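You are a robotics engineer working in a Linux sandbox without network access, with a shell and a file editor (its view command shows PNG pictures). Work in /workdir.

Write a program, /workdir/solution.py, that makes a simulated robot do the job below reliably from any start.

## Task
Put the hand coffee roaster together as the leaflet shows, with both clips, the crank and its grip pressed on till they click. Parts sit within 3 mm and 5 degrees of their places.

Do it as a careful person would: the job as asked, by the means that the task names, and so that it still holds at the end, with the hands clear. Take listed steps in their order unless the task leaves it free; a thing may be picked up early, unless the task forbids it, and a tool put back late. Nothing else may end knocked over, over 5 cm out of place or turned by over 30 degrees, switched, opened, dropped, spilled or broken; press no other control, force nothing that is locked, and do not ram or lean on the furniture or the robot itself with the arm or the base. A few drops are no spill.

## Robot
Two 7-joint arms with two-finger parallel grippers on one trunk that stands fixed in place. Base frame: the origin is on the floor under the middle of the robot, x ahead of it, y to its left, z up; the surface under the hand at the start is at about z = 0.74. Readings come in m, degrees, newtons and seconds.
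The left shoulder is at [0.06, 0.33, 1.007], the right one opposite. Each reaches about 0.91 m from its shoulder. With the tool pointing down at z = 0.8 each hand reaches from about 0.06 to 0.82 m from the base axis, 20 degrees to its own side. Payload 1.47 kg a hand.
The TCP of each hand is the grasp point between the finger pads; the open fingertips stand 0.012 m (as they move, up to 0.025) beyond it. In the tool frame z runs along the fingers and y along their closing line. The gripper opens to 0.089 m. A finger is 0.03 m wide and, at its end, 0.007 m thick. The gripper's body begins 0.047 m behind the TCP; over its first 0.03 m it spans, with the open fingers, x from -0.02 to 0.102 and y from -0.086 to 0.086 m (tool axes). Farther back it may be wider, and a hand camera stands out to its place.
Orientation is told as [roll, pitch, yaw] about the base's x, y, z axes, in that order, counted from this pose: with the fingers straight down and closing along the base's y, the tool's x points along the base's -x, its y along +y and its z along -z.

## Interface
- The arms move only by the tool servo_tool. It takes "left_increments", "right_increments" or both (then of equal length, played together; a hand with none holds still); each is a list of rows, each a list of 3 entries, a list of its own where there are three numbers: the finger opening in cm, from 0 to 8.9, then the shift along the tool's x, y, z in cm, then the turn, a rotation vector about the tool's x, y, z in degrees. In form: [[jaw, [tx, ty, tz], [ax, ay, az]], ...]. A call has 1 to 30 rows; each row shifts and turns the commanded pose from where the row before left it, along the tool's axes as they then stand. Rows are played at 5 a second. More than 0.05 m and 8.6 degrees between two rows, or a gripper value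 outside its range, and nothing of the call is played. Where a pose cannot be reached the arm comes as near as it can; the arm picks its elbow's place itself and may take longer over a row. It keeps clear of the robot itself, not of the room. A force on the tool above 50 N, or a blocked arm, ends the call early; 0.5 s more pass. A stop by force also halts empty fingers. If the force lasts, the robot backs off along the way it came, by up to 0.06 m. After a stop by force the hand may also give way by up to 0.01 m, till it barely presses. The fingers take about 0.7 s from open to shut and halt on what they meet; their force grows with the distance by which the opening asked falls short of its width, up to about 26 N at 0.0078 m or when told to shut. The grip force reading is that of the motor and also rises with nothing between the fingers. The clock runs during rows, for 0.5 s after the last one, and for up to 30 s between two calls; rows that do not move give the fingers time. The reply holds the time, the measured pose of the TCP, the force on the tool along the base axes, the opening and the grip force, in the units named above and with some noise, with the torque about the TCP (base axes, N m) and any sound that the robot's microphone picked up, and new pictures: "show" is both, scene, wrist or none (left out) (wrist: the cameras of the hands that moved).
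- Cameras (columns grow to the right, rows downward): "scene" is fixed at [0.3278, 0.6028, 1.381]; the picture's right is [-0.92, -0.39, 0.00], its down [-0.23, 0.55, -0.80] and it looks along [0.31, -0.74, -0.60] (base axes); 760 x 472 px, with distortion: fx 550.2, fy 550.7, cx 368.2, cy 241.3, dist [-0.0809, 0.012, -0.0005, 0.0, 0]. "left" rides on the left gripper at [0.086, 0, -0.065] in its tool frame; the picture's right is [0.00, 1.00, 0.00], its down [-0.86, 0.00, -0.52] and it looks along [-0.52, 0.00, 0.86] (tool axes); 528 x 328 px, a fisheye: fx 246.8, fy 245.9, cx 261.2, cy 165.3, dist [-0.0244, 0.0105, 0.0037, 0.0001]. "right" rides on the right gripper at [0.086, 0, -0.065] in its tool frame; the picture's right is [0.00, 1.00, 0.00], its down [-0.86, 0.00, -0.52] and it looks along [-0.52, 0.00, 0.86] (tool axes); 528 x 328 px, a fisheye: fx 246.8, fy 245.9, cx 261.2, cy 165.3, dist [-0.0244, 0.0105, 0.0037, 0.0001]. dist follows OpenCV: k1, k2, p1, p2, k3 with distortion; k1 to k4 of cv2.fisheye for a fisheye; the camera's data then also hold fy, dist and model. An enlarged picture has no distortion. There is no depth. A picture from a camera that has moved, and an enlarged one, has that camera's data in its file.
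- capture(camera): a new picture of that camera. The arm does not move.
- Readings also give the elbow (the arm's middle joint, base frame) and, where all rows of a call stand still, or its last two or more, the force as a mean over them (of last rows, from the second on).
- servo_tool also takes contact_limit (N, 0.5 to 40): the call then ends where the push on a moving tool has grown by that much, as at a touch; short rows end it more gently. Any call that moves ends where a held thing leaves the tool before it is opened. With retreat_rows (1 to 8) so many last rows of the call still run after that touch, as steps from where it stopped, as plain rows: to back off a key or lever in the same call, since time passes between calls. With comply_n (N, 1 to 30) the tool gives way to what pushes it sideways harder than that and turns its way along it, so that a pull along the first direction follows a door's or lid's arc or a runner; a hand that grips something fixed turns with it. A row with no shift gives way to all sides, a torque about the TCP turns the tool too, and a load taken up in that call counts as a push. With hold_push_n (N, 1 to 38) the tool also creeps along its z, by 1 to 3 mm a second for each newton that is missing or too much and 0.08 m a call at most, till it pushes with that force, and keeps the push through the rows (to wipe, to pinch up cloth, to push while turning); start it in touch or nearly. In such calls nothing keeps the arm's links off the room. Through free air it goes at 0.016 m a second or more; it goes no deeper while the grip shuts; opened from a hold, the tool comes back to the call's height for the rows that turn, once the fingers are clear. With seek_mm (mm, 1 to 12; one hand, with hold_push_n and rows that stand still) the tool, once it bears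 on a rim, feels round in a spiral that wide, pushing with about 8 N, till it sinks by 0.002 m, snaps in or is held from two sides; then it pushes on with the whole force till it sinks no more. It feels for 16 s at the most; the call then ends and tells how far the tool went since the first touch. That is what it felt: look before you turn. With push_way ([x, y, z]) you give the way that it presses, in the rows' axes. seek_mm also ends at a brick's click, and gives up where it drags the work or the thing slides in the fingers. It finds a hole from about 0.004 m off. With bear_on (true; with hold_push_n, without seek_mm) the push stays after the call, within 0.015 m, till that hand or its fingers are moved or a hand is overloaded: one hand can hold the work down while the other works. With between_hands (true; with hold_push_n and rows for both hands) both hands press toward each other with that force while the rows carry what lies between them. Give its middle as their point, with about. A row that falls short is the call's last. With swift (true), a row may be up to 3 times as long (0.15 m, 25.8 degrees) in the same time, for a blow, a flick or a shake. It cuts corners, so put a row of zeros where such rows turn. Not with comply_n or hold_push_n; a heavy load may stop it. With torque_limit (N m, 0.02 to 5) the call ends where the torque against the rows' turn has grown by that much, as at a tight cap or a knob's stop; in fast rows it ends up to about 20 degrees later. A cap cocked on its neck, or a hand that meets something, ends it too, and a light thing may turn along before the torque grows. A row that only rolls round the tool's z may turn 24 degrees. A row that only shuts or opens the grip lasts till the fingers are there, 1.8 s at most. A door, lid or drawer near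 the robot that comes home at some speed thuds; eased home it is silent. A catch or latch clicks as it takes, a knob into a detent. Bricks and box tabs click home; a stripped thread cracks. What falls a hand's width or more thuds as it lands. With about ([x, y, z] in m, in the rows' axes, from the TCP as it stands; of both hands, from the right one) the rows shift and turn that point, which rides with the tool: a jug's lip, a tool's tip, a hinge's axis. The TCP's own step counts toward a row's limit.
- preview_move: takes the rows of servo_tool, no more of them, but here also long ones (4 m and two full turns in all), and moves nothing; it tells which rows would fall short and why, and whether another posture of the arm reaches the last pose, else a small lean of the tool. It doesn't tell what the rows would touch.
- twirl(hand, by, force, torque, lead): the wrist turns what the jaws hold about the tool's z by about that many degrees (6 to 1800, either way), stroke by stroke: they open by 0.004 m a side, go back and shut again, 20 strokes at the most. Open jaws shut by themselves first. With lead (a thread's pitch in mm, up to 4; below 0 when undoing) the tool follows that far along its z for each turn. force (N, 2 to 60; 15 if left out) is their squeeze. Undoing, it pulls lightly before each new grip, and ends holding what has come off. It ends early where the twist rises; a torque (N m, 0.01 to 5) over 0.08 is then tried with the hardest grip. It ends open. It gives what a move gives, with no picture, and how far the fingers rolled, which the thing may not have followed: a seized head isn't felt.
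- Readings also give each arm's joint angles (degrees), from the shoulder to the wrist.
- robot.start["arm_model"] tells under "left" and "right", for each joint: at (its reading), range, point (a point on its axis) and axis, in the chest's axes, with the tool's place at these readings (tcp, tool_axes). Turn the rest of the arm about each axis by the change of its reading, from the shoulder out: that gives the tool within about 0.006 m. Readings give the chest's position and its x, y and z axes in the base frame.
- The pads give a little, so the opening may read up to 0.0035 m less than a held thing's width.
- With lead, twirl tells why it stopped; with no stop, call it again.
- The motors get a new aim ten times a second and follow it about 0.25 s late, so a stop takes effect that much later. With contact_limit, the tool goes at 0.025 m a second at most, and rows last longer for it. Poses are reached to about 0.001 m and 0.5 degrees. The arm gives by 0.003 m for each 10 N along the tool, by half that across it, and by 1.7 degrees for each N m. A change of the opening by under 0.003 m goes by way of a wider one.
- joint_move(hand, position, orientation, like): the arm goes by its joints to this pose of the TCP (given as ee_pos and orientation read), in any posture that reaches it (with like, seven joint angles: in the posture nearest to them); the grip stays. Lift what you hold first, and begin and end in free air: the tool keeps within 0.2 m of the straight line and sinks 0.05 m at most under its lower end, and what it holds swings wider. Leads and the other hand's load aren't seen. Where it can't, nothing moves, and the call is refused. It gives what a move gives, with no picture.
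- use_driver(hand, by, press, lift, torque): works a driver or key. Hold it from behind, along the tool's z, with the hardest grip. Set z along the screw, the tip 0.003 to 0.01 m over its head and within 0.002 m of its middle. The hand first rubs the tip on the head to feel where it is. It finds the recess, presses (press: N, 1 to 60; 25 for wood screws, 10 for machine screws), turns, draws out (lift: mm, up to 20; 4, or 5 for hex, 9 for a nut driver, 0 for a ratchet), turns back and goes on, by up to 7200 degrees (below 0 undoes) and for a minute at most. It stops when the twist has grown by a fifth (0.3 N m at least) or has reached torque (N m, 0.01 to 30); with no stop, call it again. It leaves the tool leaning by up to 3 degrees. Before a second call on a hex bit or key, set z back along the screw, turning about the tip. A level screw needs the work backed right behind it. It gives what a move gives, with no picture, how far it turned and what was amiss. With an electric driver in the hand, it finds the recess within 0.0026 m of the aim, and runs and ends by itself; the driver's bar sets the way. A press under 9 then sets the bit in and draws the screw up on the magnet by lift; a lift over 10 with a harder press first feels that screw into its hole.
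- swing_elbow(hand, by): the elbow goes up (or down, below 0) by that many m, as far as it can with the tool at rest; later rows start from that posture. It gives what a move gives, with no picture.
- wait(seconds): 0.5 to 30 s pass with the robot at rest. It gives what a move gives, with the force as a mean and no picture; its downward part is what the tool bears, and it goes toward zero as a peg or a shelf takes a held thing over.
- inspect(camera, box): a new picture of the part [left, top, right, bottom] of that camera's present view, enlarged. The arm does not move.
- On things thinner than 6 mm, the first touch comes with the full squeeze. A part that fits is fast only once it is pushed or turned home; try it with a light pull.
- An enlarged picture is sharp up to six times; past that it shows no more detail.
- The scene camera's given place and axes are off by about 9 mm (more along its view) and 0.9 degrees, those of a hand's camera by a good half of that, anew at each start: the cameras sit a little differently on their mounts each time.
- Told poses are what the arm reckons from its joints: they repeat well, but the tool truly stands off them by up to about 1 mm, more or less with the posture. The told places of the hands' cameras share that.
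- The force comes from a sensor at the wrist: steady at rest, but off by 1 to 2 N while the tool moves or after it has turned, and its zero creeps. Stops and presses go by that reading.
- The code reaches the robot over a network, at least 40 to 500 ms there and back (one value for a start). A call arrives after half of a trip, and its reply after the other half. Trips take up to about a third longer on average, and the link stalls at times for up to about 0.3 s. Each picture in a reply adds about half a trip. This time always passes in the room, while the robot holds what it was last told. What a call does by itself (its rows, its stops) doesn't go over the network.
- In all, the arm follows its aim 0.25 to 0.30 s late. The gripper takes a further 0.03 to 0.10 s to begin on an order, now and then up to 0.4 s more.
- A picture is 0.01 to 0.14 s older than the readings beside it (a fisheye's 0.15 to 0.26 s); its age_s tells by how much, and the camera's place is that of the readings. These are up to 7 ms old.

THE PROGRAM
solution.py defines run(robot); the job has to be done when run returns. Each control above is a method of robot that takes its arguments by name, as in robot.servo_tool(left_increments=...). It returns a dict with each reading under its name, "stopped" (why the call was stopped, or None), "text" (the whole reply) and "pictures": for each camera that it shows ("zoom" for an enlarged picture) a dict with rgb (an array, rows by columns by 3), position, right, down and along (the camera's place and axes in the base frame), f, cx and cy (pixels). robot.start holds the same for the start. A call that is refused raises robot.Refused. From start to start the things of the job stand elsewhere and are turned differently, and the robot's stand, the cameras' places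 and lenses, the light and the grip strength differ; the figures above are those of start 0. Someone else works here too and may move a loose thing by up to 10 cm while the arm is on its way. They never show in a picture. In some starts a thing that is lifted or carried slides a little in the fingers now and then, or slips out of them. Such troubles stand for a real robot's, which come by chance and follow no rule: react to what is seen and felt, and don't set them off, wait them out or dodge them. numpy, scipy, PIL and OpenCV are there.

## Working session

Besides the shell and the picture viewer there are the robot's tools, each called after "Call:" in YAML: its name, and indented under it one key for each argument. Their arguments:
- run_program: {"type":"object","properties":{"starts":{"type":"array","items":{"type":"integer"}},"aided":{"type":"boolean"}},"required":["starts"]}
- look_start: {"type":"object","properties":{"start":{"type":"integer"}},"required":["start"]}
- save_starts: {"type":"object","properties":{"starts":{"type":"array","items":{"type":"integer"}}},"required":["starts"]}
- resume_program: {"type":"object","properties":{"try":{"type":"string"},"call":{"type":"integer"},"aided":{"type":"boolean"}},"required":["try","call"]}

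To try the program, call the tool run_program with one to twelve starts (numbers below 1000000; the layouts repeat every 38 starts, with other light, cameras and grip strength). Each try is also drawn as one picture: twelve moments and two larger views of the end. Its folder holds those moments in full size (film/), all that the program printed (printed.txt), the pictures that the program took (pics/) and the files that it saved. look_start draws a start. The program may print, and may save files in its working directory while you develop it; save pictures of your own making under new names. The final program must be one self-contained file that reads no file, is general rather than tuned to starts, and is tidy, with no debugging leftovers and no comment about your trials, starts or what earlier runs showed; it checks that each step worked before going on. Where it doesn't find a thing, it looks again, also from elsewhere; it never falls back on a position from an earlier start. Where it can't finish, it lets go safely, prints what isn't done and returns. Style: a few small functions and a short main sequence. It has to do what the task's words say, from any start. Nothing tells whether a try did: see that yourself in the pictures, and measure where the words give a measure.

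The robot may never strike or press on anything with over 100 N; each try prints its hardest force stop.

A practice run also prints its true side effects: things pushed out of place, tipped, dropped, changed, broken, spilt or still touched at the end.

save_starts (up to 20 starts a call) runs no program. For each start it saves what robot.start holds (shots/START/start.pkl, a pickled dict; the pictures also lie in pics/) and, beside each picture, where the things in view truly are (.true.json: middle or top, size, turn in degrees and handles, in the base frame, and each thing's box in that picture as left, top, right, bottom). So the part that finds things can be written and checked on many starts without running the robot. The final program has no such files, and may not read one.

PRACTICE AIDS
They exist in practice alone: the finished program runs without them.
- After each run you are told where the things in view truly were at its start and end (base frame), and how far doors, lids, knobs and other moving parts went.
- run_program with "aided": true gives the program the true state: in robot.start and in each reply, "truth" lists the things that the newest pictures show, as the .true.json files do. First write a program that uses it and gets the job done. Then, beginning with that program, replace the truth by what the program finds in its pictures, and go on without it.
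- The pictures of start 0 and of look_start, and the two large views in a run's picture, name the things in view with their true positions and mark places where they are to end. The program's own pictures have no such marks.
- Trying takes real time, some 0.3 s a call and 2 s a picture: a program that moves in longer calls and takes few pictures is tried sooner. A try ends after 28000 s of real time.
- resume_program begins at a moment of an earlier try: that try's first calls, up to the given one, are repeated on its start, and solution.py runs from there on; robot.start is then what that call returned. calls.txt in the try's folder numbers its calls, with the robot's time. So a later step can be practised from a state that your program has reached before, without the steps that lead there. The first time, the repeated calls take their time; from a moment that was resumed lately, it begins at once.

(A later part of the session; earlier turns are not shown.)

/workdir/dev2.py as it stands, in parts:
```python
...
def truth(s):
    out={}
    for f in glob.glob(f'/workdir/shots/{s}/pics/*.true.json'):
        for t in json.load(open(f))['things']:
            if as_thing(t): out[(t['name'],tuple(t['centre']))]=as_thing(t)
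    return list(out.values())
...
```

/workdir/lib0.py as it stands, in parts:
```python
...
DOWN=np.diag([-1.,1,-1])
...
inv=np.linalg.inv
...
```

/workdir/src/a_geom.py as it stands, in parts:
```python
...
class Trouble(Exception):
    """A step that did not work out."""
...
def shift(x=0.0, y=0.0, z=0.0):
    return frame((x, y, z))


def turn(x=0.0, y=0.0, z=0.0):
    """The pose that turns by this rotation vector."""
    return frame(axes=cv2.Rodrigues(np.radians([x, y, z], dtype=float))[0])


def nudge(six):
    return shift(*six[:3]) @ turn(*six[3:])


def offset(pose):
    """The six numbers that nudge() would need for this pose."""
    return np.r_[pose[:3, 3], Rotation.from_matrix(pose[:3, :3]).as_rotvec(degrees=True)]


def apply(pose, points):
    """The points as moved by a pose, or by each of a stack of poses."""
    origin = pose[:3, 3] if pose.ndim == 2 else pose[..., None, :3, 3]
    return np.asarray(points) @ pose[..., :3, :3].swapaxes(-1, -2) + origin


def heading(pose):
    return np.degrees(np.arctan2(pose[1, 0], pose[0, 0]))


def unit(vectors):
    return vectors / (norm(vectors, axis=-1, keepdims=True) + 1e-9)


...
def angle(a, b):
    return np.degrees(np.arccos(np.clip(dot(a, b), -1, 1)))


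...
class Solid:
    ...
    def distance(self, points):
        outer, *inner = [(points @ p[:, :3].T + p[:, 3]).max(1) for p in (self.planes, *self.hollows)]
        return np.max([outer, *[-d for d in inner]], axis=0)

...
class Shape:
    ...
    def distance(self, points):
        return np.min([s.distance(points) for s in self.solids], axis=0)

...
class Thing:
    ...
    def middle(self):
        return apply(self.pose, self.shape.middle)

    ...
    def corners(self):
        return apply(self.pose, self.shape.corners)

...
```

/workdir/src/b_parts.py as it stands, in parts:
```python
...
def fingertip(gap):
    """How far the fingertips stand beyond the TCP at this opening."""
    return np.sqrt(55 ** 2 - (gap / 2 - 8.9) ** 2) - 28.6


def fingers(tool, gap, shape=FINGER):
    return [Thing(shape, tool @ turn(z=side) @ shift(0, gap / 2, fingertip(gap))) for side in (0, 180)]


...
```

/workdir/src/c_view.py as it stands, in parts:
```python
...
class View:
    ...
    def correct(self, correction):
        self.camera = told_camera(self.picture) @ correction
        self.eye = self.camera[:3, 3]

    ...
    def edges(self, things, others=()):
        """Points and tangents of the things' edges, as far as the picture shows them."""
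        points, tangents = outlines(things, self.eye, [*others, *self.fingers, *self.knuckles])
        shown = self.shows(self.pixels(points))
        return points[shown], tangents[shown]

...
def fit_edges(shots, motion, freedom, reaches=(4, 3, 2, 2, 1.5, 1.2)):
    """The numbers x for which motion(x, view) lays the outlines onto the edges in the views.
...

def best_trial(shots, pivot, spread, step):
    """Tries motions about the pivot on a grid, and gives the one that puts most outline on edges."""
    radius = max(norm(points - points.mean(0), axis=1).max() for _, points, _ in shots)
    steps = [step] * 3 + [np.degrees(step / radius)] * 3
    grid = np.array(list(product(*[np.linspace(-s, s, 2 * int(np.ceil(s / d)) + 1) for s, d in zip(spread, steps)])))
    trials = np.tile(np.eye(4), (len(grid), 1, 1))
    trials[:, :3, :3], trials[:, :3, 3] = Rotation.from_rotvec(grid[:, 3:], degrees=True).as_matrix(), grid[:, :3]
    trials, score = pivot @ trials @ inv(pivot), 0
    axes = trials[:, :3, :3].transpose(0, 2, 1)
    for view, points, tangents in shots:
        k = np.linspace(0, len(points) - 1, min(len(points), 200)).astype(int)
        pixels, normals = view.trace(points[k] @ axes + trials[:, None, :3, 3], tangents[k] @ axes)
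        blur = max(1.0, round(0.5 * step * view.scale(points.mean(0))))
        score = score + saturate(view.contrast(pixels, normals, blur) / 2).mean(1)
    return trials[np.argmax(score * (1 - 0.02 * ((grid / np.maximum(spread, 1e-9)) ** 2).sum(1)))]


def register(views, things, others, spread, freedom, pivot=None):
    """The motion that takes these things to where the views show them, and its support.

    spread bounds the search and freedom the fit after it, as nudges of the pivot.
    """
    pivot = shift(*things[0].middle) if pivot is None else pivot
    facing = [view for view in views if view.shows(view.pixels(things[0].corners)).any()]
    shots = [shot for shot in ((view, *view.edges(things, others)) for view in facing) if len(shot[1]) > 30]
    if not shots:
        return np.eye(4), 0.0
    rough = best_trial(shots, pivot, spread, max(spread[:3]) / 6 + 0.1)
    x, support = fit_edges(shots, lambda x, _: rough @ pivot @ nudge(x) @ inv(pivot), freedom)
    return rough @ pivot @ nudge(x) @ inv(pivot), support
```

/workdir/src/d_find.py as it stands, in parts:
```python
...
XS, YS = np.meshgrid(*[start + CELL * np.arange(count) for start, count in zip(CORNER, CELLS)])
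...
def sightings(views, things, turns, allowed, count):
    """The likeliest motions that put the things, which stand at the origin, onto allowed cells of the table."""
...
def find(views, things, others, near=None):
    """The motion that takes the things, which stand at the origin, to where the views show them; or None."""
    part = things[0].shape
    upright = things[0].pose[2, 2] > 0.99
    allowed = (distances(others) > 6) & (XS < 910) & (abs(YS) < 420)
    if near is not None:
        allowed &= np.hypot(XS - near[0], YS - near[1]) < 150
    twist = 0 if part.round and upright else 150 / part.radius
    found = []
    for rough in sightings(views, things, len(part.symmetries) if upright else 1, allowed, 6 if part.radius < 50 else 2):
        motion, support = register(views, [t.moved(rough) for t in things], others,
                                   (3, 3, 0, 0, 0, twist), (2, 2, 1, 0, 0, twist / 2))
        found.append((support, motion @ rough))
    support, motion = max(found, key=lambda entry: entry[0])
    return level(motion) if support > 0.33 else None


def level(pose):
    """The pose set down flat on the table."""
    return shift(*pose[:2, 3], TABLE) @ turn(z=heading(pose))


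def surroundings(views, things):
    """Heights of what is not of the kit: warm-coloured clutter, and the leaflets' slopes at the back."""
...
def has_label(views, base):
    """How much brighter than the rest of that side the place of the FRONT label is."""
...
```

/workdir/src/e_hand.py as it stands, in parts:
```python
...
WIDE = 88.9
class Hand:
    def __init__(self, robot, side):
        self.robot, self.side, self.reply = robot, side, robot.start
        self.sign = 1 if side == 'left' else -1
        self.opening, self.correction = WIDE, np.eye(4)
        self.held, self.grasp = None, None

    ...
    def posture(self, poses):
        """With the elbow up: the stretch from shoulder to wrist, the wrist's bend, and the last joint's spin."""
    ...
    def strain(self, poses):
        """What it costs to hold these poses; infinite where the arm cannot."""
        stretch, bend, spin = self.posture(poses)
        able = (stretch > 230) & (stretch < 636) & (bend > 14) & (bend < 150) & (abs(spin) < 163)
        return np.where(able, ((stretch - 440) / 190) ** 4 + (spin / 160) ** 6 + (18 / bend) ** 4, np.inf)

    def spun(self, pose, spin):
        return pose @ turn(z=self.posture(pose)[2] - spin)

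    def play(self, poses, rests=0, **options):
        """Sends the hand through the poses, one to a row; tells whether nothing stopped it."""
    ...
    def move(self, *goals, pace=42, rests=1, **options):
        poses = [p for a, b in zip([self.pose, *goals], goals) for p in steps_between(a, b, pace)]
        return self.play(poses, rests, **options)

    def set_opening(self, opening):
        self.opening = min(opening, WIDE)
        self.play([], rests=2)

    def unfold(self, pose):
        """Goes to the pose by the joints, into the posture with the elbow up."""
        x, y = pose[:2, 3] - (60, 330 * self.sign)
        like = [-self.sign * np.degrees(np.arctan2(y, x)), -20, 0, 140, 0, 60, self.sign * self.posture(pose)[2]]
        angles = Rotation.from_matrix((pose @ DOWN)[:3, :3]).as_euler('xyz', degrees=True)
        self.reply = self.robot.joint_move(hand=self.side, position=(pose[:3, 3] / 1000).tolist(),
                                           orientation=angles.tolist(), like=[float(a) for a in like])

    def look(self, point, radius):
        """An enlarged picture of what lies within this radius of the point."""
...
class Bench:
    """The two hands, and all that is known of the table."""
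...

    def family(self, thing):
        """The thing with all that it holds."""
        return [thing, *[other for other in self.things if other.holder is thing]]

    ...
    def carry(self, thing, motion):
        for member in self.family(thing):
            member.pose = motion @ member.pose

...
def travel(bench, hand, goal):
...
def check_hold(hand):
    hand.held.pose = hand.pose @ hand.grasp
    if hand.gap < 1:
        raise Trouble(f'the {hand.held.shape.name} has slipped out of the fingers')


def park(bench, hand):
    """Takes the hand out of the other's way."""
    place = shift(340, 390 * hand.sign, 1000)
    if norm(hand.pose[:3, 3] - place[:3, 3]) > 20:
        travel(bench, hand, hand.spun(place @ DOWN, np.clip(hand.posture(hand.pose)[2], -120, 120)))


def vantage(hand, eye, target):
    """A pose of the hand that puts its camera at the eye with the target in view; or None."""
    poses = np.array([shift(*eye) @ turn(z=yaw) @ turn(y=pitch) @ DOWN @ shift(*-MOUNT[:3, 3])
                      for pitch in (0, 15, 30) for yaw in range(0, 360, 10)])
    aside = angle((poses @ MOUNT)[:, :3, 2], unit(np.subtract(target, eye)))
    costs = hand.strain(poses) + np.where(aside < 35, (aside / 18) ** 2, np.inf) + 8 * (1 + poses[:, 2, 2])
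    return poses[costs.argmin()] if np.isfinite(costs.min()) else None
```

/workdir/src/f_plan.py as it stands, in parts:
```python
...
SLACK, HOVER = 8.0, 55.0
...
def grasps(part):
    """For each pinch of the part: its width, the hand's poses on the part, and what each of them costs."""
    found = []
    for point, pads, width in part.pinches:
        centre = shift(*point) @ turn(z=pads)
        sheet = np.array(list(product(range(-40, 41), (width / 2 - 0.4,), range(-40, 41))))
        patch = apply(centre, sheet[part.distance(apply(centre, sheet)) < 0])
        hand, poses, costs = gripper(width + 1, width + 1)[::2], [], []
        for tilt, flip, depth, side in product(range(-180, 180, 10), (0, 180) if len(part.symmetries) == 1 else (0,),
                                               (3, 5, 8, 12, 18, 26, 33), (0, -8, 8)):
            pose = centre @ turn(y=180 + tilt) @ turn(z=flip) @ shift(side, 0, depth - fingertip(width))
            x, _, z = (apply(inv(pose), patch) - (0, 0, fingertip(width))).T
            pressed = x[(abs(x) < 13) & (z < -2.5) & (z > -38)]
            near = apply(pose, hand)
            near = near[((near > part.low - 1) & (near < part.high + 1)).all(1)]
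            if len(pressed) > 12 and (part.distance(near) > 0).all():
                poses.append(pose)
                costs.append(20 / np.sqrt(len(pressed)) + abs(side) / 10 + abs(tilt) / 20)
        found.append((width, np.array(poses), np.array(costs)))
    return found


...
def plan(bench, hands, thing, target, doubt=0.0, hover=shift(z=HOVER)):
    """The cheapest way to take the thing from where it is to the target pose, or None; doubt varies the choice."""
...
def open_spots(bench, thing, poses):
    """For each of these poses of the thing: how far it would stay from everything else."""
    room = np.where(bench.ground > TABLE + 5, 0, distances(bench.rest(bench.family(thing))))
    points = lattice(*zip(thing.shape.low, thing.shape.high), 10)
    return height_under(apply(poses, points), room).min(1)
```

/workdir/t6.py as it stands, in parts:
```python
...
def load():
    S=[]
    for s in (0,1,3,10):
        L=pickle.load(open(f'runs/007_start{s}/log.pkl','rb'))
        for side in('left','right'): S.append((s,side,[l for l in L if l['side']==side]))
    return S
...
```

View /workdir/v/a.png

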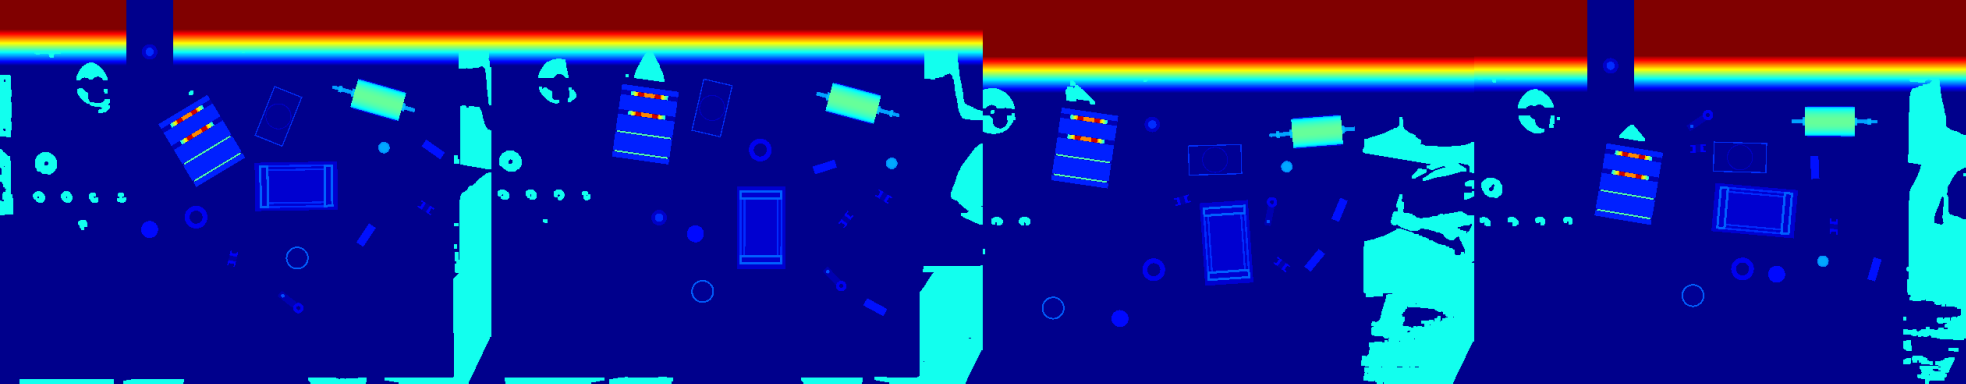

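```bash
cd /workdir && export OMP_NUM_THREADS=1 OPENBLAS_NUM_THREADS=1 && python3 - <<'E'
s=open('src/d_find.py').read()
s=s.replace('''    for rough in sightings(views, things, len(part.symmetries) if upright else 1, allowed, 6 if part.radius < 50 else 2):
''','''    guesses = list(sightings(views, things, len(part.symmetries) if upright else 1, allowed, 6 if part.radius < 50 else 2))
    for rough in guesses + [guess @ turn(z=180) for guess in guesses if part.load]:
''')
open('src/d_find.py','w').write(s)
s=open('src/f_plan.py').read()
s=s.replace('''            if len(pressed) > 12 and (part.distance(near) > 0).all():''','''            if len(pressed) > 12 and (part.distance(near) > 0).all():''')
open('src/f_plan.py','w').write(s)
E
cat > src/g_steps.py <<'E'


# ---------------------------------------------------------------- getting to know the table

def calibrate_on_fingers(hand):
    """Finds how the camera sits on its mount from the look of the fingers; gives what was matched."""
    views = []
    for opening, radius in ((40, 30), (WIDE, 56)):
        hand.set_opening(opening)
        views.append(hand.look(apply(hand.pose, (0, 0, fingertip(opening) - 14)), radius))
    camera, shots = views[0].camera, [(view, *view.edges(view.fingers)) for view in views]
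    rough = best_trial(shots, camera, (12, 12, 9, 0, 0, 0), (1.2, 1.2, 3))
    x, _ = fit_edges(shots, lambda x, _: rough @ camera @ nudge(x) @ inv(camera), (3, 3, 3, 0.4, 0.4, 0.4),
                     (8, 6, 4, 3, 2, 1.5, 1.5))
    motion = rough @ camera @ nudge(x) @ inv(camera)
    hand.correction = inv(camera) @ inv(motion) @ camera @ hand.correction
    hand.matches = [(view, points[::4], view.pixels(apply(motion, points[::4]))) for view, points, _ in shots]


def calibrate_on_base(bench, hand):
    """Refines the camera's mount, and the base's pose, from views of the base's four sides."""
    base, views, matches = bench.base, [], []
    eyes = apply(base.pose, [(0, -135, 225), (110, 0, 225), (0, 135, 225), (-110, 0, 225)])
    poses = [pose for pose in (vantage(hand, eye, base.middle) for eye in eyes) if pose is not None]
    poses.sort(key=lambda pose: hand.posture(pose)[2], reverse=bool(hand.posture(hand.pose)[2] > 0))
    for pose in poses:
        travel(bench, hand, pose)
        views.append(view := hand.look(base.middle, 105))
        motion, support = register([view], [base], bench.things, (7, 7, 0, 0, 0, 2), (3, 3, 3, 0.5, 0.5, 1))
        points = view.edges([base], bench.things)[0][::8]
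        if support > 0.35:
            matches.append((view, points, view.pixels(apply(motion, points))))
    if len(matches) < 3:
        raise Trouble('the base is not where it was')

    def misses(x):
        errors = [x / (5, 5, 5, 0.6, 0.6, 0.6, 5, 5, 0.5, 3)]
        for seen, pose in ((hand.matches, np.eye(4)), (matches, base.pose @ shift(*x[6:9]) @ turn(z=x[9]) @ inv(base.pose))):
            for view, points, pixels in seen:
                view.correct(hand.correction @ nudge(x[:6]))
                errors.append((view.pixels(apply(pose, points)) - pixels).ravel() * 2 / np.sqrt(len(points)))
        return np.concatenate(errors)

    x = least_squares(misses, np.zeros(10), loss='soft_l1', f_scale=0.3).x
    hand.correction, base.pose = hand.correction @ nudge(x[:6]), level(base.pose @ shift(*x[6:9]) @ turn(z=x[9]))
    return views


def overlook(bench, hand, x, y, spin):
    """A wide view of the table about this point."""
    pose = hand.spun(shift(x, y, 1050) @ DOWN, spin)
    for _ in range(2):
        pose = hand.spun(shift(*(x, y) + 70 * pose[:2, 0], 1050) @ DOWN, spin)
    while np.isinf(hand.strain(pose)):
        pose = hand.spun(shift(*pose[:2, 3] + 20 * unit((400, 200 * hand.sign) - pose[:2, 3]), 1050) @ DOWN, spin)
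    travel(bench, hand, pose)
    return hand.look(apply(pose, (-70, 0, 310)), 185)


def survey(bench, spin=160):
    views = []
    for hand in bench.hands:
        park(bench, bench.other(hand))
        views += [overlook(bench, hand, x, y * hand.sign, -spin * hand.sign)
                  for x, y in ((430, 280), (660, 280), (660, 80), (430, 80))]
    return views


def take_stock(bench):
    """Finds all parts of the kit, looking again from other sides while one is missing."""
    views, missing = [], list(KIT)
    for spin in (160, 90, -90):
        views += survey(bench, spin)
        for part in list(missing):
            holder = Thing(part, np.eye(4))
            things = [holder, *[Thing(held, pose, holder) for held, pose in part.load]]
            motion = find(views, things, bench.things)
            if motion is not None:
                bench.things += things
                bench.carry(holder, motion)
                missing.remove(part)
        if not missing:
            bench.base, bench.ground = bench.things[0], surroundings(views, bench.things)
            return
    raise Trouble('not found: ' + ', '.join(part.name for part in missing))


def confirm(bench, view, thing):
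    """Corrects the pose of a thing on the table from a close view."""
    twist = 0 if thing.shape.round else 170 / thing.shape.radius
    motion, support = register([view], [thing], bench.things, (8, 8, 0, 0, 0, twist), (2, 2, 0.3, 0, 0, twist / 2))
    if support < 0.35:
        raise Trouble(f'the {thing.shape.name} is not where it was')
    bench.carry(thing, motion)


# ---------------------------------------------------------------- handling

def close_on(hand, pose, width):
    """Comes down to the pose and shuts the fingers on what is this wide."""
    hand.move(shift(z=22) @ pose, pace=25, rests=0)
    if not hand.move(pose, pace=5, contact_limit=5):
        raise Trouble('the fingers met something on the way down')
    hand.move(pose)
    hand.set_opening(0)
    if not width - 4 < hand.gap < width + 2.5 or hand.gap < 1:
        raise Trouble(f'the fingers hold {hand.gap:.0f} mm instead of {width:.0f} mm')


def let_go(hand, width, back):
    hand.held = None
    hand.set_opening(width + SLACK)
    hand.move(back @ hand.pose, pace=20, rests=2)


def pick_up(bench, thing, chosen):
    hand, grasp = chosen.hand, inv(chosen.pick) @ thing.pose
    park(bench, bench.other(hand))
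    hand.opening = min(chosen.width + SLACK, WIDE)
    travel(bench, hand, shift(z=HOVER) @ chosen.pick)
    confirm(bench, hand.look(thing.middle, thing.shape.radius + 15), thing)
    close_on(hand, thing.pose @ inv(grasp), chosen.width)
    missed = offset(inv(hand.pose) @ thing.pose @ inv(grasp))
    hand.held, hand.grasp, thing.holder = thing, shift(missed[0], 0, missed[2]) @ grasp, None
    hand.move(shift(z=HOVER) @ hand.pose, pace=14, rests=0)
    check_hold(hand)


def check_grasp(bench, hand, view):
    """Corrects where the held thing sits in the fingers."""
    thing = hand.held
    thing.pose = view.tool @ hand.grasp
    motion, support = register([view], [thing], [], (3, 0, 5, 0, 6, 0), (0.5, 0.3, 1, 0.3, 1, 0.4),
                               pivot=view.tool @ shift(z=fingertip(hand.gap) - 6))
    thing.pose = motion @ thing.pose
    hand.grasp = inv(view.tool) @ thing.pose


def put_down(bench, thing, spot):
    """Moves the thing to this pose on the table; tells whether there was a way to."""
    chosen = plan(bench, bench.hands, thing, spot)
    if chosen is None:
        return False
    hand = chosen.hand
    pick_up(bench, thing, chosen)
    travel(bench, hand, shift(z=HOVER) @ chosen.place)
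    hand.move(shift(z=10) @ chosen.place, pace=15, rests=0)
    hand.move(shift(z=-2) @ chosen.place, pace=2, contact_limit=4)
    thing.pose = level(hand.pose @ hand.grasp)
    let_go(hand, chosen.width, shift(z=HOVER))
    return True


def set_up_base(bench):
    """Calibrates both cameras, and sets the base down with its crank end towards the right hand."""
    base = bench.base
    near, far = sorted(bench.hands, key=lambda hand: -hand.sign * base.middle[1])
    park(bench, far)
    views = calibrate_on_base(bench, near)
    base.pose = max((base.pose @ symmetry for symmetry in BASE.symmetries), key=lambda pose: has_label(views, pose))
    spots = np.array([base.pose, *[shift(x, y, TABLE) @ turn(z=yaw) for x, y, yaw in
                                   product(range(390, 561, 10), range(-100, 101, 10), (-90, -100, -110))]])
    astray = norm((spots[:, :2, 3] - (470, 0)) / 90, axis=1) + angle(spots[:, :3, 0], np.array([-0.17, -0.98, 0])) / 25
    costs = astray ** 2 + 100 / (open_spots(bench, base, spots) + 1)
    if costs[0] > costs.min() + 1.5 and not put_down(bench, base, spots[costs.argmin()]):
        raise Trouble('no way to turn the base')
    park(bench, near)
    calibrate_on_base(bench, far)


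# ---------------------------------------------------------------- the leaflet's steps

@dataclass
class Step:
    """A part, its seat on the base, the kind of part that takes it, and how deep it goes in along its own z.

    A part with a drop is let go that far above its seat; one with a press is pushed home with that force.
    """
    part: Part
    seat: np.ndarray
    taker: Part
    entry: float
    drop: float = 0.0
    press: float = 0.0


ACROSS, OUTWARD = turn(z=90), turn(y=90)
LEAFLET = [Step(PAN, shift(z=10), BASE, 18),
           Step(CUP, shift(z=13), PAN, 7),
           Step(WICK, shift(z=16), CUP, 8, drop=17),
           Step(RING, shift(z=35), CUP, 6),
           Step(LID, shift(z=43), RING, 6),
           *[Step(STAND, shift(x, 0, 10) @ ACROSS, BASE, 18) for x in (-62, 62)],
           *[Step(SHIELD, shift(0, y, 10), BASE, 18) for y in (35.4, -35.4)],
           *[Step(BEARING, shift(x, 0, 98.5) @ ACROSS, STAND, 23.5) for x in (-62, 62)],
           Step(DRUM, shift(z=107), BEARING, 19),
           *[Step(CLIP, shift(x, 0, 113.5) @ ACROSS, STAND, 8.5, press=30) for x in (-62, 62)],
           Step(CRANK, shift(78.7, 0, 107) @ OUTWARD, DRUM, 13.3, press=30),
           Step(GRIP, shift(85, 0, 69) @ OUTWARD, CRANK, 20, press=30)]


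def measure_seat(bench, view, step):
    """The seat's pose: first from the whole roaster, then from the parts that take this one."""
    roaster = bench.family(bench.base)
    motion, support = register([view], roaster, bench.things, (4, 4, 0, 0, 0, 1.5), (2, 2, 0.7, 0, 0, 1))
    if support < 0.3:
        raise Trouble('the roaster is not where it was')
    bench.carry(bench.base, motion)
    seat = bench.base.pose @ step.seat
    takers = [t for t in roaster if t.shape is step.taker and t.shape.distance(apply(inv(t.pose), seat[None, :3, 3])) < 60]
    if step.taker is not BASE:
        motion, support = register([view], takers, bench.things, (1.5, 1.5, 0, 0, 0, 0), (0.6, 0.6, 0.2, 0.2, 0.2, 0.4))
        seat = motion @ seat
    return seat


def insert(hand, goal, way, step):
    """Brings the hand along the way to the goal, feeling for the opening if the part does not go in."""
    def left():
        return (goal - hand.pose)[:3, 3] @ way

    mouth = shift(*-way * (step.entry + 4)) @ goal
    hand.move(mouth, pace=15, rests=2)
    hand.move(mouth, shift(*way * (0 if step.drop else 2.5)) @ goal, pace=2.5, contact_limit=4)
    if left() > 2.5 and not step.press or left() > step.entry - 2:
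        hand.play([], rests=10, hold_push_n=10, seek_mm=3, push_way=(way @ hand.pose[:3, :3]).tolist())
    if step.press:
        hand.move(shift(*way * (left() + 14)) @ hand.pose, pace=1.5, contact_limit=step.press)
    check_hold(hand)
    if left() > 2.5:
        raise Trouble(f'the {step.part.name} stops {left():.0f} mm short of its seat')


def steady_drum(bench, hand):
    """Takes hold of the drum from above, with the camera away from the crank."""
    drum = next(thing for thing in bench.things if thing.shape is DRUM)
    pose = drum.pose @ shift(-20, 0, fingertip(56) - 12) @ DOWN
    hand.opening = 56 + SLACK
    travel(bench, hand, shift(z=HOVER) @ pose)
    close_on(hand, pose, 56)


def fit_part(bench, step):
    lift = shift(z=step.drop)
    target = bench.base.pose @ step.seat @ lift
    way = -target[:3, 2]
    sideways, back = abs(way[2]) < 0.5, shift(*-way * (step.entry + 25))
    hands = bench.hands[1:] if sideways else bench.hands
    thing = min((t for t in bench.things if t.shape is step.part and t.holder is not bench.base), key=lambda t: t.middle[0])
    chosen = plan(bench, hands, thing, target, hover=back)
    if chosen is None:
        for yaw in range(0, 360, 45):
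            spots = np.array([shift(x, y, TABLE) @ turn(z=yaw) for x in range(340, 621, 20) for y in range(-260, 1, 20)])
            spot = spots[open_spots(bench, thing, spots).argmax()]
            was, thing.pose = thing.pose, spot
            onward, thing.pose = plan(bench, hands, thing, target, hover=back), was
            if onward and put_down(bench, thing, spot):
                break
        chosen = plan(bench, hands, thing, target, hover=back)
    if chosen is None:
        raise Trouble(f'no way to take the {step.part.name} to its seat')
    hand = chosen.hand
    place = inv(target) @ chosen.place @ inv(chosen.pick) @ thing.pose
    pick_up(bench, thing, chosen)
    if sideways:
        travel(bench, hand, shift(*-way * 60) @ back @ chosen.place)
        steady_drum(bench, bench.other(hand))
        hand.move(back @ chosen.place, rests=2)
    else:
        travel(bench, hand, back @ chosen.place)
    view = hand.look((thing.middle + target[:3, 3]) / 2, 95)
    check_grasp(bench, hand, view)
    seat = measure_seat(bench, view, step)
    insert(hand, seat @ lift @ place @ inv(hand.grasp), way, step)
    thing.pose, thing.holder = bench.base.pose @ step.seat, bench.base
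    let_go(hand, chosen.width, shift(*-way * HOVER))
    if sideways:
        let_go(bench.other(hand), 56, shift(z=HOVER))
    view = hand.look(thing.middle, thing.shape.radius + 20)
    motion, support = register([view], [thing], bench.things, (4, 4, 0, 0, 0, 0), (2, 2, 0.5, 1, 1, 1))
    print(f'{step.part.name}: {(motion @ thing.pose - thing.pose)[:3, 3].round(1)} {support:.2f}')
E
cat > src/h_main.py <<'E'


def run(robot):
    bench = Bench(robot)
    try:
        for hand in bench.hands:
            hand.unfold(hand.spun(shift(340, 390 * hand.sign, 1000) @ DOWN, -120 * hand.sign))
            calibrate_on_fingers(hand)
        take_stock(bench)
        set_up_base(bench)
        for step in LEAFLET:
            fit_part(bench, step)
    except Trouble as trouble:
        print('Not done:', trouble)
E
python3 - <<'E'
s=open('/workdir/src/c_view.py').read()
s=s.replace('''def best_trial(shots, pivot, spread, step):''','''def best_trial(shots, pivot, spread, steps):''')
s=s.replace('''    steps = [step] * 3 + [np.degrees(step / radius)] * 3
''','''    steps = [*steps] + [np.degrees(steps[0] / radius)] * 3
''').replace("round(0.5 * step * view","round(0.5 * steps[0] * view")
s=s.replace("best_trial(shots, pivot, spread, max(spread[:3]) / 6 + 0.1)","best_trial(shots, pivot, spread, [max(spread[:3]) / 8 + 0.2] * 3)")
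open('/workdir/src/c_view.py','w').write(s)
s=open('/workdir/src/e_hand.py').read()
s=s.replace('''    def family(self, thing):''','''    def other(self, hand):
        return self.hands[hand is self.hands[0]]

    def family(self, thing):''')
s=s.replace("self.opening, self.correction = WIDE, np.eye(4)","self.opening, self.correction, self.matches = WIDE, np.eye(4), []")
open('/workdir/src/e_hand.py','w').write(s)
E
cat > t14.py <<'E'
from dev2 import *
import sys
class R: pass
def bench_from_truth(s):
    r=R();r.start=pickle.load(open(f'shots/{s}/start.pkl','rb'));b=Bench(r);T=truth(s)
    base=[t for t in T if t.shape is BASE][0];b.things=[base]+[t for t in T if t is not base];b.base=base
    foot=max(790,max(t.corners[:,0].max() for t in T if abs(t.middle[1]+100)<230)+12)
    sl=1.8*(XS-foot+5)
    for x,y,_ in (t.middle for t in T if t.corners[:,0].max()>foot-5): sl[abs(YS-y)<45]=0
    b.ground=(TABLE+np.maximum(1.5,sl)).astype(np.float32);return b
for s in map(int,sys.argv[1:]):
    b=bench_from_truth(s);base=b.base;t0=time.time()
    spots = np.array([base.pose, *[shift(x, y, TABLE) @ turn(z=yaw) for x, y, yaw in product(range(390, 561, 10), range(-100, 101, 10), (-90, -100, -110))]])
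    astray = norm((spots[:, :2, 3] - (470, 0)) / 90, axis=1) + angle(spots[:, :3, 0], np.array([-0.17, -0.98, 0])) / 25
    room=open_spots(b, base, spots);costs = astray ** 2 + 100 / (room + 1);k=costs.argmin() if costs[0]>costs.min()+1.5 else 0
    out=[f'{s}: base {base.pose[:2,3].round()} {heading(base.pose):.0f} room {room[0]:.0f}'+(f' -> {spots[k,:2,3].round()} {heading(spots[k]):.0f} room {room[k]:.0f} {plan(b,b.hands,base,spots[k]) is not None}' if k else '')+'\n   ']
    base.pose=spots[k]
    for st in LEAFLET:
        c=[t for t in b.things if t.shape is st.part and t.holder is not base]
        if not c: out.append(st.part.name[-5:]+'?');b.things.append(Thing(st.part,base.pose@st.seat,base));continue
        th=min(c,key=lambda t:t.middle[0]);target=base.pose@st.seat@shift(z=st.drop);way=-target[:3,2]
        p=plan(b,b.hands[1:] if abs(way[2])<.5 else b.hands,th,target,hover=shift(*-way*(st.entry+25)))
        if p is None: out.append(st.part.name[-5:].upper()+'!!%s'%th.pose[:2,3].round())
        else:
            g=inv(th.pose)@p.pick;tip=apply(g,(0,0,fingertip(p.width)));out.append('%s %s%.0f/%.0f'%(st.part.name[-5:],p.hand.side[0],angle(g[:3,2],np.array([0,0,-1]))*np.sign(g[2,0]),st.part.high[2]-tip[2])+('e' if p.width==43.6 else ''))
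        th.pose,th.holder=base.pose@st.seat,base
    print(*out,round(time.time()-t0),flush=True)
E
(python3 t14.py 0 1 2 3 4 5 6 7 8 9 > o1.txt 2>&1 &  python3 t14.py 10 11 12 13 14 15 16 17 18 19 > o2.txt 2>&1; wait); cat o1.txt o2.txt
```

```text
0: base [610. -96.] 91 room 31 -> [390.  90.] -100 room 29 True
    f pan r10/6 r cup r-0/21 wick l-0/8  ring l-0/7 r lid l40/2 stand l-0/36 stand l10/35 hield l10/8 hield l10/8 block r-0/11 block r-0/11 drum r10/43 clip r-0/8 clip r-0/8 CRANK!![376. -99.] grip? 11
1: base [529. -45.] 0 room 44 -> [490. -50.] -100 room 37 True
    f pan l10/6 r cup r-0/21 wick l-0/8  ring r-0/7 r lid l-0/11 stand l10/20e stand l20/18e hield l10/8 hield l10/8 block r-0/11 block r-0/11 drum r10/37 clip l-0/8 clip r-0/8 crank r40/14 grip? 5
2: base [633.  41.] 177 room 24 -> [390.  50.] -100 room 30 True
    f pan l30/2 r cup r-0/21 wick l-0/8  ring l-0/7 r lid l-0/11 stand l-0/25e stand l10/19e hield l10/8 hield l10/8 block l-0/11 block r-0/11 drum r20/33 clip l-0/8 clip r-0/8 CRANK!![684. -99.] grip? 6
3: base [498.   5.] -177 room 18 -> [390.  10.] -110 room 45 True
    f pan l-0/8 r cup l-0/21 wick r-0/8  ring r-0/7 r lid l-0/11 stand l-0/25e stand l-0/36 hield l10/8 hield l10/8 block l-0/11 block l-0/11 drum r-0/58 clip r-0/8 clip r-0/8 CRANK!![582. -83.] grip? 6
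4: base [475. 122.] -180 room 23 -> [390. -70.] -100 room 45 True
    f pan r-0/8 r cup l-20/11 wick l-0/8  ring l-0/7 r lid l-0/11 stand l10/20e stand l20/18e hield l10/8 hield l10/8 block r-0/11 block l-0/11 drum r-0/58 clip r-0/8 CLIP!![779.  49.] CRANK!![486.  43.] grip? 7
5: base [466. 103.] 60 room 33 -> [390.  20.] -100 room 60 True
    f pan l-0/8 r cup r-0/21 wick l-0/8  ring l-0/7 r lid l-0/11 stand l10/20e stand l20/18e hield l10/8 hield l10/8 block l-0/11 block r-0/11 DRUM!![ 754. -135.] clip r-0/8 clip l-0/8 crank r10/20 grip? 6
6: base [ 538. -102.] -91 room 42
    f pan r-0/8 r cup r-0/21 wick r-0/8  ring l10/6 r lid l-0/11 stand l10/35 stand l20/18e hield l10/8 hield l10/8 block l-0/11 block r-0/8 drum r0/58 clip l-0/8 clip r-0/8 CRANK!![703. -76.] grip? 6
7: base [489.   1.] 15 room 23 -> [460. -10.] -100 room 44 True
    F PAN!![752. -12.] r cup r-0/21 wick l-0/8  ring r-0/7 r lid l-0/11 stand l10/20e stand l20/18e hield l10/8 hield l10/8 block l-20/8 block r-0/11 DRUM!![ 786. -164.] clip r-0/8 clip r-0/8 CRANK!![ 448. -155.] grip? 5
8: base [568. -36.] -78 room 36 -> [550.   0.] -100 room 37 True
    f pan l10/6 r cup l-0/21 wick r-0/8  ring l-0/7 r lid r-0/11 stand l-0/25e stand l-0/36 hield l10/8 hield l10/8 block l-0/11 block l-0/11 drum r-0/43 clip l-0/8 clip r-0/8 crank r10/20 grip? 8
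9: base [538.  38.] -80 room 27 -> [530.  30.] -100 room 33 True
    f pan l-0/8 r cup l-0/21 wick l-0/8  ring l-0/7 r lid l20/8 stand l-0/25e stand l-0/36 hield l10/8 hield l10/8 block l-0/11 block l-0/11 drum r-0/51 clip l-0/8 clip r-0/8 CRANK!![ 374. -155.] grip? 5
10: base [561. -66.] -96 room 19 -> [550. -20.] -100 room 28 True
    f pan r-0/8 r cup r-0/21 wick l-0/8  ring l-0/7 R LID!![837. 206.] stand l-0/25e stand l-0/36 hield l10/8 hield l10/8 block r-0/11 block l-0/8 drum r-0/33 clip r-0/8 clip r-0/8 CRANK!![745.  27.] grip? 10
11: base [570.  44.] -89 room 23 -> [560.  30.] -90 room 30 True
    f pan l-0/8 r cup l-0/21 wick r-0/8  ring l-0/7 r lid l-0/11 stand l-0/25e stand l-0/36 hield l10/8 hield l10/8 block r-0/11 block r-10/8 drum r-0/58 clip r-0/8 clip r30/6 crank r-10/20 grip? 5
12: base [578. -11.] -4 room 26 -> [550. -40.] -100 room 40 True
    f pan l10/6 r cup r-0/21 wick l-0/8  ring l-0/7 r lid l-0/11 stand l-0/25e stand l20/18e hield l10/8 hield l10/8 block l-0/11 block r10/8 DRUM!![ 774. -128.] clip l-0/8 clip r-0/8 crank r-10/20 grip? 8
13: base [390.  46.] 52 room 33 -> [440.  40.] -100 room 36 True
    f pan r-0/8 r cup l-0/21 wick l-0/8  ring r-0/7 r lid l-0/11 stand l-0/25e stand l-0/36 hield l10/8 hield l10/8 block l-0/11 block l-0/11 drum r-0/37 clip r-0/8 clip r20/9 crank r20/17 grip? 7
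14: base [548. -15.] -95 room 29
    f pan r-0/8 r cup r-0/21 wick l-0/8  ring l-0/7 r lid l-0/11 stand l-0/25e stand l-0/36 hield l10/8 hield l10/8 block l-0/11 block r-0/11 drum r-0/51 clip l-0/8 clip r-0/8 CRANK!![ 697. -116.] grip? 7
15: base [ 544. -221.] -93 room 24 -> [460. -50.] -100 room 38 True
    f pan r-0/8 r cup l-0/21 wick r-0/8  ring r-0/7 r lid l-0/11 stand l-0/25e stand l20/34 hield l10/8 hield l10/8 block l-0/11 block r-0/11 drum r-0/37 clip r-0/8 clip r-0/8 crank r10/20 grip? 6
16: base [495. -22.] -78 room 41 -> [490. -40.] -100 room 50 True
    f pan r-0/8 r cup l-0/21 wick r-0/8  ring r-0/7 r lid l-0/11 stand l-0/19e stand l-0/36 hield l10/8 hield l10/8 block l-0/11 block r-0/11 drum r10/33 clip l-0/8 clip r-30/2 CRANK!![758. -47.] grip? 6
17: base [ 593. -148.] 87 room 36 -> [ 560. -100.] -100 room 34 True
    f pan r-0/8 r cup r-0/21 wick l-0/8  ring r-0/7 r lid l-0/11 stand l10/35 stand l20/18e hield l10/8 hield l10/8 block r-10/8 block r-0/11 drum r-0/58 clip r-0/8 CLIP!![587.  36.] crank r10/20 grip? 7
18: base [605.  43.] -88 room 26 -> [390.  50.] -110 room 30 True
    f pan l-0/8 r cup l-0/21 wick l-0/8  ring r-0/7 r lid r-0/11 stand l-0/36 stand l20/18e hield l10/8 hield l10/8 block l-10/8 block l-0/11 DRUM!![ 780. -101.] clip r-0/8 clip r-0/8 CRANK!![ 603. -113.] grip? 7
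19: base [544. -75.] -78 room 34 -> [530. -30.] -100 room 33 True
    f pan r10/6 r cup r-0/21 wick l-0/8  ring l-0/7 r lid r-0/11 stand l-0/25e stand l-0/36 hield l10/8 hield l10/8 block l-0/11 block r-0/11 drum r-0/37 clip l-0/8 clip r10/7 crank r10/20 grip? 7
```

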